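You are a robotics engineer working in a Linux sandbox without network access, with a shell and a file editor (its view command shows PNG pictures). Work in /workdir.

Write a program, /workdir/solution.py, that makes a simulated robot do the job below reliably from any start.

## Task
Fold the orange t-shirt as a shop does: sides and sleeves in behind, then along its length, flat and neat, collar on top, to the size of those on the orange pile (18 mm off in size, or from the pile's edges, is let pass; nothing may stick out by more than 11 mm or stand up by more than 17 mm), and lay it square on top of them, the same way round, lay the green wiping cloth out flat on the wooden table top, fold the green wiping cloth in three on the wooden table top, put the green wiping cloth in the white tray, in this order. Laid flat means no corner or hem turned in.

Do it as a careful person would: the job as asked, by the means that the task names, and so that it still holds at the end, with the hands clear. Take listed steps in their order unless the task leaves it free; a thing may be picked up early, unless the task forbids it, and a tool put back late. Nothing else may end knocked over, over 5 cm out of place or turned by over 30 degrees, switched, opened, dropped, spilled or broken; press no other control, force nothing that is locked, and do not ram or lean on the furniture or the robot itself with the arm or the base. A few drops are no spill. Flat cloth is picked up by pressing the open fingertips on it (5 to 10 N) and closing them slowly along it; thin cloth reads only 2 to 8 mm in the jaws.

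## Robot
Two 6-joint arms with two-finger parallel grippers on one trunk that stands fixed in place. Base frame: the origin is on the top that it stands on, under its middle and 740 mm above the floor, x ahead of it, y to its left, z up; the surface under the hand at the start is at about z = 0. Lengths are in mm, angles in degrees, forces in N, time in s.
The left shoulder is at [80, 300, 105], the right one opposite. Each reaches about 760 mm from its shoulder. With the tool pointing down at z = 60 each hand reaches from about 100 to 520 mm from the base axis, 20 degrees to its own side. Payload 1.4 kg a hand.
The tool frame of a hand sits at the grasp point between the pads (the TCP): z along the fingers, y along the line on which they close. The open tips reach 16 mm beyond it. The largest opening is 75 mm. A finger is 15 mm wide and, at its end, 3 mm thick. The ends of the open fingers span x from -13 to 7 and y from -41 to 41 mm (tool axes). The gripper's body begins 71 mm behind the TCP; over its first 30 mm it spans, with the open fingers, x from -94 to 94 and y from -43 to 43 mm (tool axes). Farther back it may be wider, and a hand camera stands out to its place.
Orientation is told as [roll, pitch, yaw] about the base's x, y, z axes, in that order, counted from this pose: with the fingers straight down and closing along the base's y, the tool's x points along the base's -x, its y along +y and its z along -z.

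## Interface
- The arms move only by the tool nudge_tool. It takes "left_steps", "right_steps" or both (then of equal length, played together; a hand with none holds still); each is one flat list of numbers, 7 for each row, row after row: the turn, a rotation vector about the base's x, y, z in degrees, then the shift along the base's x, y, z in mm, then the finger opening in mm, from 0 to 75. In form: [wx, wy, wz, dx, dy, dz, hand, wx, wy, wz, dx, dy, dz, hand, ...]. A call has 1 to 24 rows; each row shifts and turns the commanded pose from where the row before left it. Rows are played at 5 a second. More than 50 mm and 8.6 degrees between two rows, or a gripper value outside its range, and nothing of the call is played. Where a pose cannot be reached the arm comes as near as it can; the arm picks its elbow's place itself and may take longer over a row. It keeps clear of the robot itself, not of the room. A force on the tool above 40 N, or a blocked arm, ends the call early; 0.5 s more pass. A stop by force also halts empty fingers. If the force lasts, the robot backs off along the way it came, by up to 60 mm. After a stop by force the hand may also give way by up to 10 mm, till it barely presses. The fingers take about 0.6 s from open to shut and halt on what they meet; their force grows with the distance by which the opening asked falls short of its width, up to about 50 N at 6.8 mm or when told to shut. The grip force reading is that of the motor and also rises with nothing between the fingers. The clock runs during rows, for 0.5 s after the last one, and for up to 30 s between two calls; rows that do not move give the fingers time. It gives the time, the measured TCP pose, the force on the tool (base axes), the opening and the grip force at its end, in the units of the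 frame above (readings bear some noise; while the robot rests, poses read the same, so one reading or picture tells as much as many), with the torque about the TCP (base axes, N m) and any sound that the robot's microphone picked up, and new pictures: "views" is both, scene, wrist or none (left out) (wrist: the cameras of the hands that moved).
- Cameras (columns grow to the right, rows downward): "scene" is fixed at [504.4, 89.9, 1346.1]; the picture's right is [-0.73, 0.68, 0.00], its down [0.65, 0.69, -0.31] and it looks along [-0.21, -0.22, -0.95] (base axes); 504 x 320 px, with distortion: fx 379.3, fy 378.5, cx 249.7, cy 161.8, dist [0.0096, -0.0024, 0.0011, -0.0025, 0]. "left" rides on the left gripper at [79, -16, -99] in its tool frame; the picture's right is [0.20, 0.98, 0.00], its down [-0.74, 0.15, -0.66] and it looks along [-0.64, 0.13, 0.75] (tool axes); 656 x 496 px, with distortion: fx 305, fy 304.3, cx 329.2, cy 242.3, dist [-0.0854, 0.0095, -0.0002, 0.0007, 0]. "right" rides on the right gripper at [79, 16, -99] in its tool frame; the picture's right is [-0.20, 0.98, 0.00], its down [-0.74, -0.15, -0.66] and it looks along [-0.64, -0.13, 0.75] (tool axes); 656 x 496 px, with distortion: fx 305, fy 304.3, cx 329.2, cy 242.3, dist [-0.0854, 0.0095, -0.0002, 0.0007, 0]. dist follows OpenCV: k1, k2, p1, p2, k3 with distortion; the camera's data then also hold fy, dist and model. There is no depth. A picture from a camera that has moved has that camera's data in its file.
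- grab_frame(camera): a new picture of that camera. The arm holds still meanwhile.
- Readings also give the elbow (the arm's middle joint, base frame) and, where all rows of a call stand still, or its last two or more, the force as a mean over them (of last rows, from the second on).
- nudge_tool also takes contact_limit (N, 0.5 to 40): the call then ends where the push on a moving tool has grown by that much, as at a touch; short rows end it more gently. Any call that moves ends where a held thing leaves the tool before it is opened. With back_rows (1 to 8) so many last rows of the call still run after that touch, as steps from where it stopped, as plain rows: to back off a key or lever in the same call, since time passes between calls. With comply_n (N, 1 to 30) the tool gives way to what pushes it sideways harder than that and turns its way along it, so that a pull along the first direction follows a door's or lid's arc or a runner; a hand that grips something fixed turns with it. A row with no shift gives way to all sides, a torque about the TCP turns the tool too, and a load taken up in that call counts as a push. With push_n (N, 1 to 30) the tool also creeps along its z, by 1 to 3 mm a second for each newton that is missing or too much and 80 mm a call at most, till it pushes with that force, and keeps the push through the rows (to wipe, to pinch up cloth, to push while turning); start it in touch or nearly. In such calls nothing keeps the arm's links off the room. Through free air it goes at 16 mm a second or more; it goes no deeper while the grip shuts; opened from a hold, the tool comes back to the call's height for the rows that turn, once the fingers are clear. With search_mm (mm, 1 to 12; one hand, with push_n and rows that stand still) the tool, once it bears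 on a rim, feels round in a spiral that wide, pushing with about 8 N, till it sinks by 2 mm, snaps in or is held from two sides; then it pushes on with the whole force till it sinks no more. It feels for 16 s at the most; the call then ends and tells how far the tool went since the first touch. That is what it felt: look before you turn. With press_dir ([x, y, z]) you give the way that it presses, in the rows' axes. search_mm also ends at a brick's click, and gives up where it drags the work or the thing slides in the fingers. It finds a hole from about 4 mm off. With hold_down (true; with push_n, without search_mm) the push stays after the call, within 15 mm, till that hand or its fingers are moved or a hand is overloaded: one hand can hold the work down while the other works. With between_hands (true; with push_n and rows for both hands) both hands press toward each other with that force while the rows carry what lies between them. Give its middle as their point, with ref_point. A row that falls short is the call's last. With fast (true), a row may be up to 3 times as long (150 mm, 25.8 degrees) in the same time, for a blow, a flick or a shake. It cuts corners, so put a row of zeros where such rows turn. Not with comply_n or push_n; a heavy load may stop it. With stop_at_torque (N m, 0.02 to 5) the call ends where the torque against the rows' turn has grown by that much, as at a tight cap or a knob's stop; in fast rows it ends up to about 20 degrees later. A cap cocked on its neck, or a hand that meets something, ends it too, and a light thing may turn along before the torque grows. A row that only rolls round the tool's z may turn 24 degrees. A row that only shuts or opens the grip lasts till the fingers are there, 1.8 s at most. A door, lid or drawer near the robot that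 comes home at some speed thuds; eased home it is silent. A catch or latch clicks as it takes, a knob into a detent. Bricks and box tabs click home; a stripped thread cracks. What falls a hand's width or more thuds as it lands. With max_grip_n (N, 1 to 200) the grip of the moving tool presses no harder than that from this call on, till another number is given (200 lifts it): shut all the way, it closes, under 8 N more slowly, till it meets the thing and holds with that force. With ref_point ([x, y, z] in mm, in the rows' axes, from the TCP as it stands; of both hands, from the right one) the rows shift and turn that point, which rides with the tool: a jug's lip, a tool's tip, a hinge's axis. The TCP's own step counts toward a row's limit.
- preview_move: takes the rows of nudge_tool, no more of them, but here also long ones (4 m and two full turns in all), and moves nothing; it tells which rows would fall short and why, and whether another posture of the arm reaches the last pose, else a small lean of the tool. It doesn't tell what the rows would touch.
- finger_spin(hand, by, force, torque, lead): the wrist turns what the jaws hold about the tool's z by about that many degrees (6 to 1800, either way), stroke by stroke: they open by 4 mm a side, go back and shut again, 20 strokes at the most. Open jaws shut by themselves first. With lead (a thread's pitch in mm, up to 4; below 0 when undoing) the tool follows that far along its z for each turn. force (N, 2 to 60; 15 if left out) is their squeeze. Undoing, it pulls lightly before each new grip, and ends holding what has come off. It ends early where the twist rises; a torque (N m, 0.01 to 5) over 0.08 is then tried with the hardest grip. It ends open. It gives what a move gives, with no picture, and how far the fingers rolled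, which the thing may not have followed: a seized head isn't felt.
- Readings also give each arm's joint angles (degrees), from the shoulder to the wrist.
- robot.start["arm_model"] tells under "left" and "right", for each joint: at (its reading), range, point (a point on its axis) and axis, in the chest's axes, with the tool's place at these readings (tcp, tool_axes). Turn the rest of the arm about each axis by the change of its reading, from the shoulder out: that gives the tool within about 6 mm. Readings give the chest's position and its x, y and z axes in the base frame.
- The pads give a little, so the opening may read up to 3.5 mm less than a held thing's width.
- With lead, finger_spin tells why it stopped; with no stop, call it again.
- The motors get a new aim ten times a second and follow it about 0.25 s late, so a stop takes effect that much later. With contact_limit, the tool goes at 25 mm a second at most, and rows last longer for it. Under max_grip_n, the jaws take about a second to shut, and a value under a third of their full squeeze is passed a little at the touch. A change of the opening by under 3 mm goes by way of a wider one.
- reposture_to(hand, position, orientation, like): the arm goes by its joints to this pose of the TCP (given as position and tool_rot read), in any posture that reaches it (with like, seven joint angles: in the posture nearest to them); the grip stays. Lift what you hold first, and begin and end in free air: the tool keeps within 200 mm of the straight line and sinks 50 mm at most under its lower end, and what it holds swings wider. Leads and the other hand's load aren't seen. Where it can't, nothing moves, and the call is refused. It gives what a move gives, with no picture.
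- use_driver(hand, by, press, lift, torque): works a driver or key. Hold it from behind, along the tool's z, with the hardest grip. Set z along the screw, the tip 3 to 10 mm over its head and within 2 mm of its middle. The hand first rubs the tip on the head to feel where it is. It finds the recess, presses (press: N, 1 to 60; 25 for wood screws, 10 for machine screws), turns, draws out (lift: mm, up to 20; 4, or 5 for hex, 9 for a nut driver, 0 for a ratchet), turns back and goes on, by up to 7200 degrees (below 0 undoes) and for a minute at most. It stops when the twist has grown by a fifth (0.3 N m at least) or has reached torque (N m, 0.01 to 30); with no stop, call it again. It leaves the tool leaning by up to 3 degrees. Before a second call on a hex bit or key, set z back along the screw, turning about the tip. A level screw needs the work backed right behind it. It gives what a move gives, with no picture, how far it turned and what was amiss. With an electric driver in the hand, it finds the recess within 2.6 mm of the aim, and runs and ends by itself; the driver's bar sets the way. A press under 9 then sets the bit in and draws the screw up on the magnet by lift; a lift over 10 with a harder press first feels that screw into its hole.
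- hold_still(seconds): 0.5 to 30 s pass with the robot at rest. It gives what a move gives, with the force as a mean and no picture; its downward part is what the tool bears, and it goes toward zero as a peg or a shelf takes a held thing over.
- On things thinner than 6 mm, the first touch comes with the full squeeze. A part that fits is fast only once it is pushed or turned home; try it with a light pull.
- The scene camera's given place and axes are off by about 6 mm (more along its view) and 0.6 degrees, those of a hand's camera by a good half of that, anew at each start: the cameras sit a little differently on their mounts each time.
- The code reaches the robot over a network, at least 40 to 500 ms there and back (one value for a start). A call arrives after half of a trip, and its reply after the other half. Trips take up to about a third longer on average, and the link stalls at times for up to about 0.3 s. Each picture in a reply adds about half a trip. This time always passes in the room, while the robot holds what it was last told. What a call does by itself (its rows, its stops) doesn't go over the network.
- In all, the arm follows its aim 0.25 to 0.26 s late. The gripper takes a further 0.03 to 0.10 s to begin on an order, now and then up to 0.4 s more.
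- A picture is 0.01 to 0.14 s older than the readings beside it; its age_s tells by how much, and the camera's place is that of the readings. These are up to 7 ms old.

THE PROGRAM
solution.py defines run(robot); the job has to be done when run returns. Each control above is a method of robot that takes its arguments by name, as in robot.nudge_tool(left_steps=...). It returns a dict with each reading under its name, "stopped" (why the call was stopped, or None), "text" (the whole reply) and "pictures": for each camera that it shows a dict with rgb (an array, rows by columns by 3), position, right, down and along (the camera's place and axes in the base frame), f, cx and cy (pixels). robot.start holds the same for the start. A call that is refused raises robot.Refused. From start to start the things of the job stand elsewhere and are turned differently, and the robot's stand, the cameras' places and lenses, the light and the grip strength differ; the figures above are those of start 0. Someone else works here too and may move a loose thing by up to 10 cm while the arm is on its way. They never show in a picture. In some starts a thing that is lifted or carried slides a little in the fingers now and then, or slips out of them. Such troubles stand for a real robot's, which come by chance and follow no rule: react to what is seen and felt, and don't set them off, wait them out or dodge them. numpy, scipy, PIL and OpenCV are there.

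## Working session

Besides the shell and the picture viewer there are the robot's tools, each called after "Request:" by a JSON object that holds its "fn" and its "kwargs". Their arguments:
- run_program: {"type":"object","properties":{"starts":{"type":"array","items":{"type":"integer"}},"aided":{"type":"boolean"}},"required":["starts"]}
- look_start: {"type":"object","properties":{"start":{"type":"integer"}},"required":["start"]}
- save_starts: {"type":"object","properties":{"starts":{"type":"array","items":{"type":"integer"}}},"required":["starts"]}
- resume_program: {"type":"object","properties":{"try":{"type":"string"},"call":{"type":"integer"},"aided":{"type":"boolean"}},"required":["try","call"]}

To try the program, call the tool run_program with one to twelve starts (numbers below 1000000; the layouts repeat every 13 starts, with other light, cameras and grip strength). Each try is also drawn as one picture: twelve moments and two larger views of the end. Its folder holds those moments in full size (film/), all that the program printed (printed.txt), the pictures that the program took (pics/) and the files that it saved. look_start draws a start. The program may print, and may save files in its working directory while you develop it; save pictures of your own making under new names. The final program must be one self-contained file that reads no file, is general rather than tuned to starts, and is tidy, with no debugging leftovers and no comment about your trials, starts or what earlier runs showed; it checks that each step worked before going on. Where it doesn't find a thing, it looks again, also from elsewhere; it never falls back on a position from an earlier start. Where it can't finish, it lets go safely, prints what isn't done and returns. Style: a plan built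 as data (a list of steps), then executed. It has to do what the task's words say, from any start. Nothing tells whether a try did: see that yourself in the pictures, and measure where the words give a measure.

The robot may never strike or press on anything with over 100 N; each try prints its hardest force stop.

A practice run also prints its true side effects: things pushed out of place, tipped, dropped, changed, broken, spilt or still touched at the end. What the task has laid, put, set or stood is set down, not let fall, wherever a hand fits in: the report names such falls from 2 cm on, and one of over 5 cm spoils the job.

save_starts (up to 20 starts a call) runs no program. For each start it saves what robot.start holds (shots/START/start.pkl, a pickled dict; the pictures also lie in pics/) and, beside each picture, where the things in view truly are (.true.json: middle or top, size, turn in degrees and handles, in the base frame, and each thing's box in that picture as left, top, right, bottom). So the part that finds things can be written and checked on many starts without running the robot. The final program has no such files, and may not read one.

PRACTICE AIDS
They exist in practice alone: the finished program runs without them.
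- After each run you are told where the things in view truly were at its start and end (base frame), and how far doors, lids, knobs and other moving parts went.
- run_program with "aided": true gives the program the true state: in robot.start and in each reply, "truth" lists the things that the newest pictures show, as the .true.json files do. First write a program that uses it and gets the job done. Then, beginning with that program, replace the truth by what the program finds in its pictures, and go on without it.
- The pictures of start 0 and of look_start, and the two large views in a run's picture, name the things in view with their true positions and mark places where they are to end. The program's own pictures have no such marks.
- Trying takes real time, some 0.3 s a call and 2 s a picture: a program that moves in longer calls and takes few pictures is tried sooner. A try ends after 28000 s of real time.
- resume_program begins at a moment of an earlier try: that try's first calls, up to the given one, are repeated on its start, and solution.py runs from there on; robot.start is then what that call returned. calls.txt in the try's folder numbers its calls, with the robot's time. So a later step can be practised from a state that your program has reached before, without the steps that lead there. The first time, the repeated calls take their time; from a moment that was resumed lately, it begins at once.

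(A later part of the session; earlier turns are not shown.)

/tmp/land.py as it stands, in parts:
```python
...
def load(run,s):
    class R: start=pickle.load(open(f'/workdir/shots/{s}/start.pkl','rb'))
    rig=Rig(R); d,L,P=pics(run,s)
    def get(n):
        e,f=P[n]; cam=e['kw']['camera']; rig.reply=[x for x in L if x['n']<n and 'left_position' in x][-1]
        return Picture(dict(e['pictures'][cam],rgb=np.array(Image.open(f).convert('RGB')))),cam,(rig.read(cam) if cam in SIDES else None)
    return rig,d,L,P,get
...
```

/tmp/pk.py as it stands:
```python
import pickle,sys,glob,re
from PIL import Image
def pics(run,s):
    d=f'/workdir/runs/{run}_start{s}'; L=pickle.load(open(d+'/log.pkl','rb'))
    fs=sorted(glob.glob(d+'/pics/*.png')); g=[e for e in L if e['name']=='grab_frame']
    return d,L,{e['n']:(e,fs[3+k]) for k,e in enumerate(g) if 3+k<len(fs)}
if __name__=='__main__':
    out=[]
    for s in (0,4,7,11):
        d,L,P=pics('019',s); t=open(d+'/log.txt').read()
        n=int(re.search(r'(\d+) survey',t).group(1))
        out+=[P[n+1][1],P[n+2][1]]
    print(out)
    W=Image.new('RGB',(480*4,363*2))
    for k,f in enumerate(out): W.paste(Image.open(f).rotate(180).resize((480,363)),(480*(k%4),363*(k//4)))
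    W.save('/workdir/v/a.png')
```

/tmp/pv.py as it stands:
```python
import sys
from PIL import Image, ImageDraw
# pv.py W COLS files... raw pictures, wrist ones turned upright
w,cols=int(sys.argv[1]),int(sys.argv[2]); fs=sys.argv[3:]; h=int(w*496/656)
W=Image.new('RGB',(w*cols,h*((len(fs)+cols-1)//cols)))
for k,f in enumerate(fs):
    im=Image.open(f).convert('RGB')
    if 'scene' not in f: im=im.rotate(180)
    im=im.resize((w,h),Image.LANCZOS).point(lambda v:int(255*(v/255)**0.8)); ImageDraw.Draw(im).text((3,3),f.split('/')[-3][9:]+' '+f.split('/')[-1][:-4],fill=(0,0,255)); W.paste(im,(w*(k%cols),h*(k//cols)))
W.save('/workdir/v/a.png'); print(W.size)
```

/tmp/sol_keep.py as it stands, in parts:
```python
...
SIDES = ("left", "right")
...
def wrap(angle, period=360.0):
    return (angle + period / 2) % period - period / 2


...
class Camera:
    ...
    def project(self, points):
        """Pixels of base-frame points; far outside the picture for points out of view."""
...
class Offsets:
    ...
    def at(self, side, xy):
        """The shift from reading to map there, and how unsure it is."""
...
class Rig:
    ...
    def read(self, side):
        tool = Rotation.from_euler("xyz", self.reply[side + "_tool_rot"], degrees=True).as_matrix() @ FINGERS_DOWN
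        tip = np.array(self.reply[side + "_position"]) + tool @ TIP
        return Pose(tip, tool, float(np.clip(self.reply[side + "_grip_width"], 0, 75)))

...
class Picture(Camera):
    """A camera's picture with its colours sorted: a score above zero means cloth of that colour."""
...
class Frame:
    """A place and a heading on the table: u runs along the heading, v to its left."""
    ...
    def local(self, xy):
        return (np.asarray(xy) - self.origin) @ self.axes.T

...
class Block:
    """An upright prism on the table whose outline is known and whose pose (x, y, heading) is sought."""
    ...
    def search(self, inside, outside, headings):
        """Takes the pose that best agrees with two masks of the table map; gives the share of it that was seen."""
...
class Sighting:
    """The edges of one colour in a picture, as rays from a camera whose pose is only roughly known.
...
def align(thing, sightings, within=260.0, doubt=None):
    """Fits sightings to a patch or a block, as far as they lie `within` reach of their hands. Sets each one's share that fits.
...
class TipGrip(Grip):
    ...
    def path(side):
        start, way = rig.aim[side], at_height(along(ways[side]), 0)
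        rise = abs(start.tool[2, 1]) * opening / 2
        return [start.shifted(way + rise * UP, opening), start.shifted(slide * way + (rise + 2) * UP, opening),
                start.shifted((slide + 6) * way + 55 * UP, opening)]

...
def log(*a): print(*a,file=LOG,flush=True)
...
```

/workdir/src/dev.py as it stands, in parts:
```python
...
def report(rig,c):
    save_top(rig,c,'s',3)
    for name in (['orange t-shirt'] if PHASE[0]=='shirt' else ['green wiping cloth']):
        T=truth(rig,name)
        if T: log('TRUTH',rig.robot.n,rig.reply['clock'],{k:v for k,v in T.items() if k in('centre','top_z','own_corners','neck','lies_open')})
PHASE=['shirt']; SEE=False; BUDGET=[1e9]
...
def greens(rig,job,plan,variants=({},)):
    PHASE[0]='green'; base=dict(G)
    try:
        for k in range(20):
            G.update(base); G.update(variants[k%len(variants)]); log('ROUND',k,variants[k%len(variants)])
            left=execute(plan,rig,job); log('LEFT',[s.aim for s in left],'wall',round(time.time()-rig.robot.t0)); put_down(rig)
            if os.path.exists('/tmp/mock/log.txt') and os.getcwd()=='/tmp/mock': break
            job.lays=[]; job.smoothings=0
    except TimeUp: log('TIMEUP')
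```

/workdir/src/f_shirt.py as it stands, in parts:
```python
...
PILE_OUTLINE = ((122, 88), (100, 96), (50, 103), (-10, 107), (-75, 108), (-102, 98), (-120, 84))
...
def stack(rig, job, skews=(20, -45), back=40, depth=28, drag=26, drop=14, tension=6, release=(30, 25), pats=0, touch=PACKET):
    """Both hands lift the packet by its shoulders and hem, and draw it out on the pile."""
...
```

View /workdir/v/a.png

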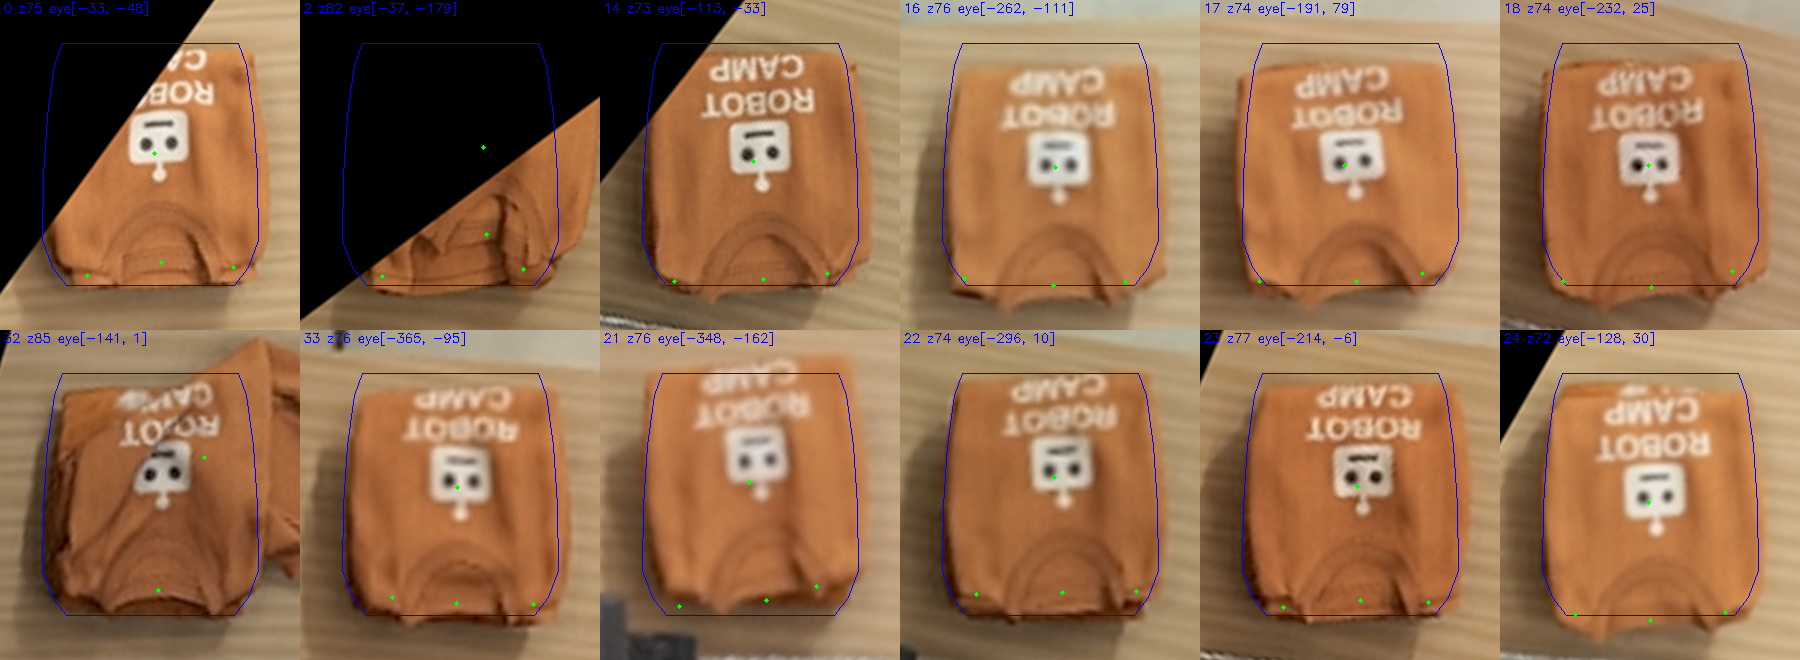

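```bash
cd /workdir; cat > /tmp/an/stk.py <<'E'
import sys; sys.path.insert(0,'/tmp')
from land import *
import ast
for a in sys.argv[1:]:
    run,s=a.split(':'); s=int(s)
    rig,d,L,P,get=load(run,s); T=open(d+'/log.txt').read().split('ROUND')[0]; i=T.index('STEP lay the shirt'); S=T[i:]
    tr=lambda txt:[ast.literal_eval(l[l.index('{'):]) for l in txt.splitlines() if l.startswith('TRUTH')]
    true=max([t for e in L[:4] for t in e.get('truth',[]) if t['name'].startswith('folded')],key=lambda t:t['centre'][2])
    TF=Frame(true['centre'][:2],wrap(true['yaw']-90,180)); b=tr(T[:i])[-1]; after=tr(S)
    head=float(re.findall(r"packet \[[^\]]*\] ([-\d.]+)",S)[0])+180
    def tips(n):
        rig.reply=[x for x in L if x['n']<=n and 'left_position' in x][-1]; return [rig.read(k).tip[:2] for k in SIDES]
    j=S.index('jaws'); held=int(re.findall(r"(\d+) held",S[:j])[-1]); free=int(re.search(r"(\d+) free",S[j:]).group(1))
    B=Frame(b['neck'][:2],head); at=B.local(tips(held)); end=TF.local(tips(free-1))
    jaws=[float(v) for v in re.findall(r"array\(\[ *([-\d.]+)",S[j:].splitlines()[0])]
    blocks=[np.array([float(v) for v in m.split()]) for m in re.findall(r"block \w+ \[([^\]]*)\]",S)][:1]
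    errs=re.findall(r"block (\w)\w+ \[[^\]]*\] gp \[([^\]]*)\] \[([^\]]*)\] ([\d.]+)",S)[:2]
    sv=[(k,TF.local(blocks[0][:2]-np.array([float(v) for v in e.split()[:2]])).round(),f) for k,_,e,f in errs]
    gp=[TF.local(blocks[0][:2]-np.array([float(v) for v in q.split()[:2]])).round() for k,q,e,f in errs]
    neck=[TF.local(t['neck'][:2]).round() for t in after if t['top_z']<130]
    print(a,'grip-neck',at[:,0].round(),'jaws',np.round(jaws),'end',end[:,0].round(),'v',end[:,1].mean().round(),'pile by hand',*sv,'gp',*gp,'dh',round(wrap(blocks[0][2]-TF.heading)),'neck',*neck[:2],neck[-1])
E
python /tmp/an/stk.py 026:{0,2,14,16,17,18,33,21,22,23,24} 022:{0,2,4,5,10,12}
```

```text
026:0 grip-neck [32. 33.] jaws [-72. -56.] end [-74. -60.] v -11.0 pile by hand ('l', array([18., -1.]), '0.95') ('r', array([ 8., -3.]), '0.95') gp [  8. -14.] [11. -4.] dh 0 neck [-99. -14.] [-99. -14.] [-97. -11.]
026:2 grip-neck [15. 28.] jaws [-80. -62.] end [-83. -61.] v -2.0 pile by hand ('l', array([16., -2.]), '1.0') ('r', array([18.,  1.]), '0.93') gp [ -1. -19.] [ 9. -8.] dh -1 neck [-68. -35.] [-69. -35.] [-69. -36.]
026:14 grip-neck [42. 61.] jaws [-75. -54.] end [-82. -57.] v -3.0 pile by hand ('l', array([13., -4.]), '0.92') ('r', array([8., 4.]), '0.96') gp [-6. -4.] [2. 1.] dh 1 neck [-116.  -13.] [-115.  -15.] [-114.  -13.]
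026:16 grip-neck [50. 63.] jaws [-70. -50.] end [-79. -62.] v 5.0 pile by hand ('l', array([ 2., -0.]), '1.0') ('r', array([11.,  8.]), '0.92') gp [3. 7.] [ 3. 10.] dh -3 neck [-121.   -4.] [-121.   -5.] [-120.   -3.]
026:17 grip-neck [43. 64.] jaws [-70. -49.] end [-80. -57.] v 3.0 pile by hand ('l', array([ 4., -4.]), '0.85') ('r', array([10., 10.]), '0.8') gp [-3. -1.] [4. 9.] dh -2 neck [-115.  -11.] [-116.  -11.] [-116.   -6.]
026:18 grip-neck [49. 56.] jaws [-71. -54.] end [-81. -64.] v 1.0 pile by hand ('l', array([ 2., -5.]), '0.95') ('r', array([14., 10.]), '0.86') gp [1. 8.] [ 5. 11.] dh -2 neck [-119.   -1.] [-121.   -2.] [-122.   -1.]
026:33 grip-neck [38. 46.] jaws [-72. -55.] end [-75. -68.] v -14.0 pile by hand ('l', array([12., -5.]), '0.92') ('r', array([ 4., -7.]), '0.87') gp [12. -5.] [ 13. -10.] dh -2 neck [-111.   -4.] [-111.   -5.] [-108.   -6.]
026:21 grip-neck [35. 52.] jaws [-70. -53.] end [-71. -56.] v -3.0 pile by hand ('l', array([17., -1.]), '0.94') ('r', array([ 9., -3.]), '0.84') gp [ -1. -12.] [ 8. -0.] dh -1 neck [-103.  -16.] [-103.  -16.] [-105.  -16.]
026:22 grip-neck [34. 39.] jaws [-73. -56.] end [-71. -56.] v -6.0 pile by hand ('l', array([16., -9.]), '0.92') ('r', array([17., -2.]), '0.91') gp [  1. -14.] [10. -8.] dh -2 neck [-102.   -7.] [-103.  -10.] [-97. -12.]
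026:23 grip-neck [32. 43.] jaws [-74. -56.] end [-85. -68.] v -3.0 pile by hand ('l', array([-3., -4.]), '1.0') ('r', array([15.,  6.]), '0.97') gp [ 4. -1.] [ 6. -0.] dh -3 neck [-102.  -12.] [-105.  -11.] [-105.  -10.]
026:24 grip-neck [44. 66.] jaws [-70. -51.] end [-89. -59.] v 4.0 pile by hand ('l', array([-5.,  2.]), '1.0') ('r', array([ 8., 16.]), '0.8') gp [-1. 13.] [-0. 14.] dh 1 neck [-125.    2.] [-126.   -0.] [-125.   -0.]
022:0 grip-neck [26. 25.] jaws [-78. -60.] end [-74. -57.] v 4.0 pile by hand ('l', array([17., -1.]), '0.97') ('r', array([18.,  1.]), '0.97') gp [  7. -14.] [11. -4.] dh 0 neck [-91.  -7.] [-91.  -7.] [-89.  -1.]
022:2 grip-neck [14. 11.] jaws [-80. -62.] end [-76. -52.] v 5.0 pile by hand ('l', array([18.,  1.]), '1.0') ('r', array([23., -3.]), '0.92') gp [  0. -19.] [10. -8.] dh -1 neck [-77. -22.] [-76. -22.] [-73.  38.]
022:4 grip-neck [38. 71.] jaws [-72. -49.] end [-70. -52.] v 7.0 pile by hand ('l', array([14., -4.]), '1.0') ('r', array([11.,  7.]), '0.87') gp [-0. -1.] [ 5. 10.] dh -2 neck [-112.    4.] [-113.    2.] [-75. -25.]
022:5 grip-neck [30. 48.] jaws [-76. -58.] end [-73. -65.] v 8.0 pile by hand ('l', array([14., -3.]), '1.0') ('r', array([13.,  9.]), '0.87') gp [6. 5.] [11.  9.] dh -4 neck [-104.   12.] [-105.   11.] [-98.  40.]
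022:10 grip-neck [38. 63.] jaws [-73. -52.] end [-73. -58.] v 9.0 pile by hand ('l', array([12., -2.]), '0.97') ('r', array([8., 6.]), '0.88') gp [7. 6.] [11.  7.] dh -2 neck [-115.    2.] [-114.    1.] [-105.   -5.]
022:12 grip-neck [58. 66.] jaws [-63. -55.] end [-62. -55.] v 13.0 pile by hand ('l', array([15.,  8.]), '0.96') ('r', array([ 9., 15.]), '0.84') gp [-1.  9.] [ 4. 17.] dh 0 neck [-120.   10.] [-121.   11.] [-111.   16.]
```

```bash
cd /workdir; cat > /tmp/an/pavg.py <<'E'
import sys; sys.path.insert(0,'/tmp')
from land import *
import json
exec(open('/workdir/src/f_shirt.py').read())
u,v=np.meshgrid(np.arange(165,-165,-.5),np.arange(150,-150,-.5),indexing='ij'); acc=np.zeros((*u.shape,3)); cnt=np.zeros(u.shape); D=[]; DT=[]
for s in range(40):
    st=pickle.load(open(f'/workdir/shots/{s}/start.pkl','rb')); TT=json.load(open(f'/workdir/shots/{s}/pics/000_scene.true.json'))['things']
    c=[t for t in TT if t['name'].startswith('folded')]
    if not c: continue
    true=max(c,key=lambda t:t['centre'][2]); p=Picture(st['pictures']['scene'])
    TF=Frame(true['centre'][:2],wrap(true['yaw']-90,180))
    pile=Block('orange',PILE_OUTLINE,6.0,33.0); pile.pose=np.array([*TF.origin,TF.heading])
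    for _ in range(2): align(pile,[Sighting(p,'orange')])
    F=pile.frame; px=p.project(np.column_stack([F.origin+np.stack([u,v],-1).reshape(-1,2)@F.axes,np.full(u.size,36.)])).reshape(*u.shape,2).astype(np.float32)
    ok=(px[...,0]>0)&(px[...,0]<503)&(px[...,1]>0)&(px[...,1]<319)
    if ok[80:-80,80:-80].mean()>.97: D.append([*TF.local(F.origin),F.heading-TF.heading])
    acc+=cv2.remap(p.rgb,px[...,0],px[...,1],cv2.INTER_CUBIC)*ok[...,None]; cnt+=ok
D=np.array(D); print(len(D),D.mean(0),D.std(0)); print(true)
im=(255*(acc/cnt[...,None]/255)**.8).astype(np.uint8); Q=lambda uv:np.round(2*(np.array([150,165])-np.array(uv)[...,::-1])).astype(np.int32)
b=im.copy(); cv2.polylines(b,[Q(pile.shape)],True,(0,0,255),1); cv2.polylines(b,[Q(np.array([(122,107),(122,-107),(-122,-107),(-122,107)])-D.mean(0)[:2])],True,(0,255,0),1)
Image.fromarray(np.hstack([im,b])).save('/workdir/v/a.png')
E
python /tmp/an/pavg.py
```

```text
31 [ 3.8  6.4 -1.3] [7.7 8.8 1.7]
{'name': 'folded orange t-shirt', 'centre': [554.0, 129.0, 31.0], 'size': [215.0, 244.0, 21.0], 'yaw': 83.0, 'tilt': 0, 'foot_top_z': [21.0, 41.0], 'box': [179, 220, 236, 277]}
```

View /workdir/v/a.png

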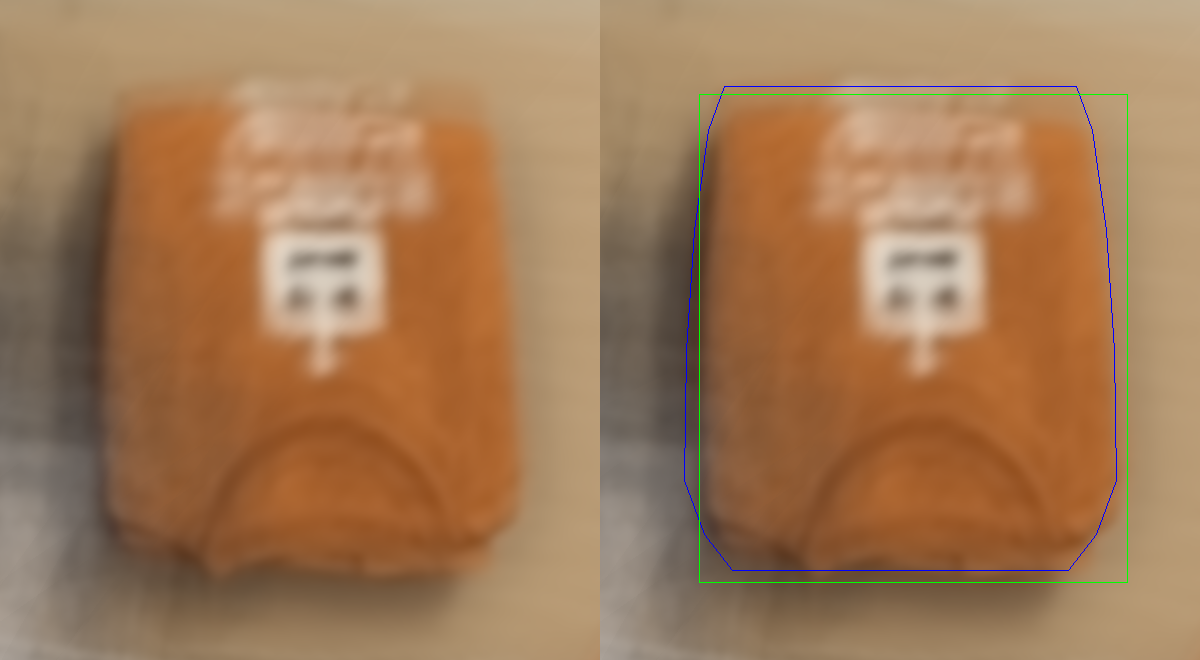

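```bash
cd /workdir; cat > /tmp/an/stk2.py <<'E'
import sys; sys.path.insert(0,'/tmp')
from land import *
import ast
R=[]
vec=lambda t:np.array([float(v) for v in t.split()])
for a in sys.argv[1:]:
    run,s=a.split(':'); s=int(s)
    rig,d,L,P,get=load(run,s); T=open(d+'/log.txt').read().split('ROUND')[0]; i=T.index('STEP lay the shirt'); S=T[i:]
    tr=lambda txt:[ast.literal_eval(l[l.index('{'):]) for l in txt.splitlines() if l.startswith('TRUTH')]
    true=max([t for e in L[:4] for t in e.get('truth',[]) if t['name'].startswith('folded')],key=lambda t:t['centre'][2])
    TF=Frame(true['centre'][:2],wrap(true['yaw']-90,180)); b=tr(T[:i])[-1]; after=[t for t in tr(S) if t['top_z']<130][1]
    o,head,length=re.findall(r"packet \[([^\]]*)\] ([-\d.]+) (\d+)",S)[0]; F=Frame(vec(o),float(head)+180)
    def tips(n):
        rig.reply=[x for x in L if x['n']<=n and 'left_position' in x][-1]; return np.array([rig.read(k).tip[:2] for k in SIDES])
    j=S.index('jaws'); held=int(re.findall(r"(\d+) held",S[:j])[-1]); free=int(re.search(r"(\d+) free",S[j:]).group(1))
    jaws=np.array([float(v) for v in re.findall(r"array\(\[ *([-\d.]+)",S[j:].splitlines()[0])]); dl=[]; gp=[]
    for side in SIDES:
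        E=re.findall(r"edge %s CornerGrip \[([^\]]*)\] (?:\[([^\]]*)\]|None).* \[([^\]]*)\]\n"%side,S[:j])
        loc=[e[1] for e in E if e[1]]; dl.append((vec(loc[-1])-vec(E[0][0]))@F.axes[0] if loc else 0)
        gp.append(vec(E[-1][2])[:2]@F.axes[0])
    mid=lambda t:(np.array(t['neck'][:2])*2+np.array(t['own_corners'][0][:2])+np.array(t['own_corners'][1][:2]))/4
    truth=(tips(held)-mid(b))@F.axes[0]; end=TF.local(tips(free-1))[:,0]
    res=TF.local(mid(after))[0]; ctr=(F.origin-mid(b))@F.axes[0]
    R.append([truth.mean(),jaws.mean(),np.mean(dl),res,end.mean(),float(length),np.mean(gp),ctr,TF.local(after['centre'][:2])[0]])
    print(a,'true',truth.round(),'planned',jaws.round(),'located',np.round(dl),'shift',np.round(gp),'end',end.round(),'result',round(res),'len',length)
R=np.array(R); r=R[:,3]
print('result sd',r.std(),'with located',(r-R[:,2]*-1).std(),(r+R[:,2]).std(),(r-R[:,2]).std(),'corr',np.corrcoef(r,R[:,2])[0,1], 'vs len',np.corrcoef(r,R[:,5])[0,1])
print('centre sd',R[:,8].std(),(R[:,8]+R[:,2]).std())
E
python /tmp/an/stk2.py 026:{0,2,14,16,17,18,33,21,22,23,24} 022:{0,2,4,5,10,12}
```

```text
026:0 true [39. 40.] planned [-72. -56.] located [11. -0.] shift [-17. -17.] end [-74. -60.] result -101 len 248
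026:2 true [27. 40.] planned [-80. -62.] located [18.  7.] shift [ -1. -11.] end [-83. -61.] result -88 len 260
026:14 true [42. 61.] planned [-75. -54.] located [13.  5.] shift [  0. -13.] end [-82. -57.] result -114 len 250
026:16 true [49. 63.] planned [-70. -50.] located [12.  9.] shift [3. 2.] end [-79. -62.] result -119 len 241
026:17 true [45. 66.] planned [-70. -49.] located [11.  9.] shift [ 7. -2.] end [-80. -57.] result -115 len 240
026:18 true [48. 55.] planned [-71. -54.] located [12.  4.] shift [-1. -3.] end [-81. -64.] result -117 len 243
026:33 true [41. 48.] planned [-72. -55.] located [8. 0.] shift [-1. -4.] end [-75. -68.] result -109 len 247
026:21 true [35. 52.] planned [-70. -53.] located [7. 0.] shift [33. 24.] end [-71. -56.] result -102 len 241
026:22 true [37. 42.] planned [-73. -56.] located [9. 0.] shift [7. 3.] end [-71. -56.] result -102 len 247
026:23 true [35. 46.] planned [-74. -56.] located [9. 0.] shift [11.  2.] end [-85. -68.] result -107 len 248
026:24 true [43. 66.] planned [-70. -51.] located [14.  9.] shift [ -0. -10.] end [-89. -59.] result -122 len 243
022:0 true [35. 34.] planned [-78. -60.] located [15. -0.] shift [-16. -17.] end [-74. -57.] result -98 len 255
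022:2 true [28. 25.] planned [-80. -62.] located [17.  0.] shift [-3. -4.] end [-76. -52.] result -91 len 260
022:4 true [42. 75.] planned [-72. -49.] located [13. 11.] shift [12. -3.] end [-70. -52.] result -105 len 247
022:5 true [31. 49.] planned [-76. -58.] located [6. 1.] shift [19. 12.] end [-73. -65.] result -102 len 240
022:10 true [39. 65.] planned [-73. -52.] located [12.  9.] shift [31. 18.] end [-73. -58.] result -106 len 246
022:12 true [56. 65.] planned [-63. -55.] located [9. 7.] shift [ 3. -0.] end [-62. -55.] result -113 len 242
result sd 9.224829130696213 with located 9.26831898998985 9.26831898998985 10.0877446154717 corr -0.14544020240540426 vs len 0.7392945180511545
centre sd 7.996405841939606 7.456072696637793
```

```bash
cd /workdir; awk '/along its length/{p=1} /^STEP turn/{exit} p' runs/026_start2/log.txt | grep -vE "^TRUTH|above|press|held" | cut -c1-150 | head -20; echo; grep -nE "patted|SETBACK" runs/026_start2/log.txt | head -4 | cut -c1-200; awk '/STEP fold the green cloth.s far/{p=1} p' runs/026_start2/log.txt | grep -vE "^TRUTH" | cut -c1-190 | head -12; echo; awk '/STEP lay the shirt/{p=1} /^ROUND/{exit} p' runs/026_start32/log.txt | grep -E "edge|shut|held|MISS|press" | cut -c1-235 | head -20
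```

```text
STEP fold the shirt along its length call 36 t 52.1
reg left [ 207.4 -185.    53.6] pred [-9.5  5.1] 10 [ 3.3 31.  -6.3 -5.4 -0.8 -0.1] 1.0
edge left CornerGrip [ 200.6 -176.3] None bite 20 head 18 tilt (0, 10) normal 108 fit 1.0 [ 3.3 31.  -6.3 -5.4 -0.8 -0.1]
reg right [ 267.9 -353.6   52.2] pred [-8.5  3.6] 6 [-4.2  1.  -0.9  2.  -2.6  1.5] 1.0
edge right CornerGrip [ 257.4 -355.4] [ 265.  -349.9] bite 20 head 18 tilt (0, 0) normal -72 fit 1.0 [-4.2  1.  -0.9  2.  -2.6  1.5]
 42 shut     t=60.4 |l [ 204.7 -225.8   13.8] err[-1.4 -3.9 26.5] rot[-2.4  0.3 -0.4] F[-1.4  3.1  4.6] w4.0 |r [ 269.7 -336.7    3.5] err[ 5.4 -4.4  
jaws {'left': array([30. , 77.1]), 'right': array([ 38.8, -67.8])} 0.27229412933316155
 44 carry    t=66.8 |l [581.1 -96.6  64.4] err[-2.6 -9.  11.2] rot[-2.2 -0.6 -1.3] F[-3.1  1.5  0. ] w4.0 |r [ 635.  -217.6   56.1] err[-3.9  5.4  2.3
hem {'left': 97.0557032268199, 'right': -4.658656040556707}
 47 carry    t=68.5 |l [601.5 -88.4  58.8] err[-4.2 -7.3  5.8] rot[-1.  -0.3 -1.2] F[-3.8  2.1 -0.5] w4.0 |r [ 633.9 -218.6   48.4] err[-1.3  5.6 -5.5
hem {'left': 35.23950091851896, 'right': -0.06863083185129426}
 50 carry    t=70.1 |l [617.1 -82.8  53.7] err[-5.2 -6.6  1. ] rot[-0.4  0.5 -1.2] F[0.3 0.3 0.6] w4.0 |r [ 633.9 -218.7   48.4] err[-1.2  5.5 -5.5] r
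 51 carry    t=71.3 |l [653.7 -76.4  45. ] err[ -1.7 -11.3  17.5] rot[-1.8 -1.3 -1.6] F[ 2.6 -1.6  1.6] w4.0 |r [ 660.1 -214.4   33. ] err[-2.9  1.7  
 52 settled  t=72.4 |l [665.1 -74.6  42.3] err[ -2.6 -13.4  14.8] rot[-1.9 -1.4 -1.5] F[ 0.1 -1.3  1.6] w4.0 |r [ 664.5 -214.    35.5] err[-0.6  1.5  
 53 free     t=74.4 |l [694.4 -53.   54.4] err[ -7.6  -2.6 -28. ] rot[ 1.2  3.2 -0.8] F[ 4.8 -1.6 -0.2] w29.9 |r [ 692.8 -228.1   60.7] err[ -4.3   3.
packet [ 598.  -141.2] 1.3 248 216 0.95
 60 patted   t=90.5 |r [528.7 -75.4  82. ] err[ 1.7  1.8 -5.5] rot[-0.2  0.1  0.4] F[1.9 0.5 0. ] w20.0 
packet [ 597.  -141.5] 1.5 251 215 0.96
packet [ 597.  -141.5] 1.5 251 215 0.96

67: 60 patted   t=90.5 |r [528.7 -75.4  82. ] err[ 1.7  1.8 -5.5] rot[-0.2  0.1  0.4] F[1.9 0.5 0. ] w20.0 
98: 91 patted   t=145.7 |l [684.5 292.3 126.8] err[0. 0. 0.] rot[0. 0. 0.] F[2.3 0.6 2.4] w19.7 stopped in row 4 (left hand): the force on the tool passed its limit at 40 N (the readings are from afte
99:SETBACK stopped in row 4 (left hand): the force on the tool passed its limit at 40 N (the readings are from after the stop); the commanded pose is now the measured one
111:SETBACK the shirt is not in sight
STEP fold the green cloth's far third in call 400 t 613.5
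401 above    t=616.5 |l [ 472.3 -118.8   66.9] err[0. 0. 0.] rot[0. 0. 0.] F[-4.   2.5 -2.4] w42.2 |r [ 491.  -337.6   56.7] err[0. 0. 0.] rot[0. 0. 0.] F[ 3.8 -0.9 -0.4] w42.2 stopped in ro
SETBACK stopped in row 7 (left hand): the force on the tool passed its limit at 40 N (the readings are from after the stop); the commanded pose is now the measured one
oblong 0.33 30 [-79.8  29.4] 7 255 250 [128.6   3.    1.8   0.5   2.7]
oblong 0.67 30 [-79.8  29.4] 7 255 250 [3.4 3.  1.8 0.5 2.7]
reach 567 228
STEP fold the green cloth's far third in call 406 t 621.2
407 above    t=624.2 |l [ 474.9 -118.6   73.2] err[0. 0. 0.] rot[0. 0. 0.] F[ 0.1 -0.8 -0.1] w42.5 |r [ 488.4 -341.1   57.2] err[0. 0. 0.] rot[0. 0. 0.] F[ 2.6 -2.   0.3] w42.2 stopped in ro
SETBACK stopped in row 7 (left hand): the force on the tool passed its limit at 40 N (the readings are from after the stop); the commanded pose is now the measured one
oblong 0.33 30 [-79.8  29.4] 7 255 250 [128.7   2.9   1.8   0.4   2.7]
oblong 0.67 30 [-79.8  29.4] 7 255 250 [3.3 2.9 1.8 0.4 2.7]
reach 567 228

edge left CornerGrip [348.4 -71.5] [355.8 -69.6] bite 29.79697762932554 head 31 tilt (0, 5) normal 121 fit 1.0 [ 8.9 -4.8 -3.4 -3.2 -0.2 -0.5]
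edge right CornerGrip [ 393.2 -296.2] [ 397.2 -296.4] bite 39.59797974644666 head -34 tilt (0, 0) normal -124 fit 0.86 [ 9.6  3.8 -5.5  3.   0.9 -0.3]
 71 press    t=122.0 |l [347.4 -63.8   3. ] err[ 4.4 -7.6 11.4] rot[-1.7 -1.1  0.2] F[-0.1 -0.8  4.3] w41.8 |r [ 390.7 -288.6    6.4] err[3.3 0.9 6. ] rot[ 0.4 -1.1  0.2] F[-0.7 -0.3  0.5] w51.9 
 72 shut     t=125.5 |l [358.7 -80.   -1.6] err[ 2.9 -4.3 16.7] rot[-2.2 -1.1 -0.2] F[-1.   3.1  3.7] w0.2 |r [ 404.  -267.3    4. ] err[ 1.7 -1.3 12.8] rot[ 0.8 -1.1 -0.1] F[-2.3 -2.2  6. ] w3.8 
 73 held     t=126.3 |l [361.6 -86.4   6.4] err[-0.7  3.8 -7.7] rot[0.8 0.2 0.1] F[-1.9  2.5 -0.5] w0.2 |r [ 405.7 -267.    10.6] err[-3.9  0.4 -1.5] rot[-0.2  0.7  0. ] F[ 0.5 -0.1  0.1] w3.7 
MISS ['left', 'right']
edge left CornerGrip [355.8 -69.6] [355.9 -68.3] bite 33.79697762932554 head 31 tilt (3, 5) normal 121 fit 1.0 [ 6.9 -1.9 -4.5 -2.3  1.3 -1.4]
edge right CornerGrip [ 397.2 -296.4] [ 402.  -295.8] bite 43.59797974644666 head -34 tilt (0, 0) normal -124 fit 0.81 [ 6.8 -2.1 -6.4  3.2  1.8 -3.1]
 79 press    t=132.2 |l [348.9 -66.2   3.3] err[ 3.4 -6.4 11.3] rot[-1.8 -1.3  0.3] F[-0.7  0.2  3.3] w45.7 |r [ 400.3 -281.9    6.4] err[2.9 1.  6.7] rot[ 0.5 -0.8  0.2] F[-1.   0.3  1.5] w55.8 
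 80 shut     t=135.8 |l [361.7 -84.8  -2.7] err[ 3.9 -5.  16.1] rot[-2.6 -1.1 -0.2] F[-1.3  3.1  4.1] w0.2 |r [ 415.6 -258.9    4.9] err[ 2.8 -1.1 14.3] rot[ 0.7 -1.2 -0.4] F[-0.8 -1.9  4.9] w4.0 
 81 held     t=136.7 |l [363.3 -91.2   6. ] err[-3.2  4.  -8.1] rot[ 0.6  0.4 -0. ] F[-0.9  2.5 -0.3] w0.2 |r [ 415.7 -258.1    9.7] err[-3.7 -0.6 -2.5] rot[-0.1  0.7 -0.2] F[ 0.3 -0.2  0.6] w4.0 
MISS ['left', 'right']
edge left CornerGrip [355.9 -68.3] [356.1 -68.2] bite 37.79697762932554 head 31 tilt (6, 5) normal 121 fit 1.0 [ 7.   1.5 -5.5 -1.9  2.9 -1. ]
edge right CornerGrip [ 402.  -295.8] [ 401.8 -295.4] bite 47.59797974644666 head -34 tilt (0, 0) normal -124 fit 0.87 [ 2.9 -3.1 -5.5  3.2  1.2 -2.9]
 87 press    t=143.1 |l [350.7 -72.2   4.8] err[ 4.4 -9.  12.4] rot[-2.  -1.4  0.1] F[-1.7  1.8  4.5] w50.0 |r [ 403.2 -279.7    7. ] err[4.  0.5 6.2] rot[ 0.5 -0.8  0.2] F[-0.2  0.   1.6] w59.9 
 88 shut     t=144.6 |l [350.8 -72.3   2.6] err[0. 0. 0.] rot[0. 0. 0.] F[0.2 0.8 1. ] w29.4 |r [ 403.4 -277.5    5.8] err[0. 0. 0.] rot[0. 0. 0.] F[-2.5  0.3  0.7] w39.8 stopped in row 4 (left hand): the force on the tool passed its l
 90 press    t=147.0 |l [351.6 -70.3   5.3] err[ 5.4 -7.  12.9] rot[-1.6 -1.1  0.2] F[1.4 0.1 3.9] w49.9 |r [ 403.8 -278.4    6.8] err[4.6 1.9 6. ] rot[ 0.7 -0.8  0. ] F[ 0.6 -0.5  3.3] w59.3 
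 91 shut     t=150.1 |l [364.2 -89.5  -1.1] err[ 4.2 -3.9 18.1] rot[-1.9 -1.3  0.1] F[-1.9  3.2  3.9] w2.2 |r [ 418.9 -254.9    3.6] err[ 2.9 -1.4 13.2] rot[ 0.8 -0.8  0.1] F[-1.9 -1.7  5.9] w4.1 
 92 held     t=150.9 |l [367.3 -98.5  10.6] err[-1.5  3.5 -3.7] rot[ 0.7  0.4 -0. ] F[-1.5  0.1 -0.5] w1.9 |r [ 426.  -255.    11.2] err[ 0.6 -2.3 -1. ] rot[-0.5  0.2  0.2] F[-3.6 -0.6 -0.4] w4.0 
MISS ['left', 'right']
```

```bash
cd /workdir; cat > /tmp/wp.py <<'E'
import sys; sys.path.insert(0,'/tmp')
from pk import pics
# wp.py run:start:n,n,n ... -> file names of the pictures taken in these calls (or next ones)
out=[]
for a in sys.argv[1:]:
    run,s,ns=a.split(':'); d,L,P=pics(run,s)
    for n in ns.split(','):
        if '-' in n: lo,hi=map(int,n.split('-')); out+=[P[k][1] for k in sorted(P) if lo<=k<=hi and 'scene' not in P[k][1]]
        else: out.append(P[min(k for k in P if k>=int(n))][1])
print(' '.join(out))
E
python /tmp/wp.py 026:2:43-56 026:32:62-100 | wc -w; python /tmp/pv.py 330 6 $(python /tmp/wp.py 026:2:43-56 026:32:66-100)
```

```text
16
(1980, 747)
```

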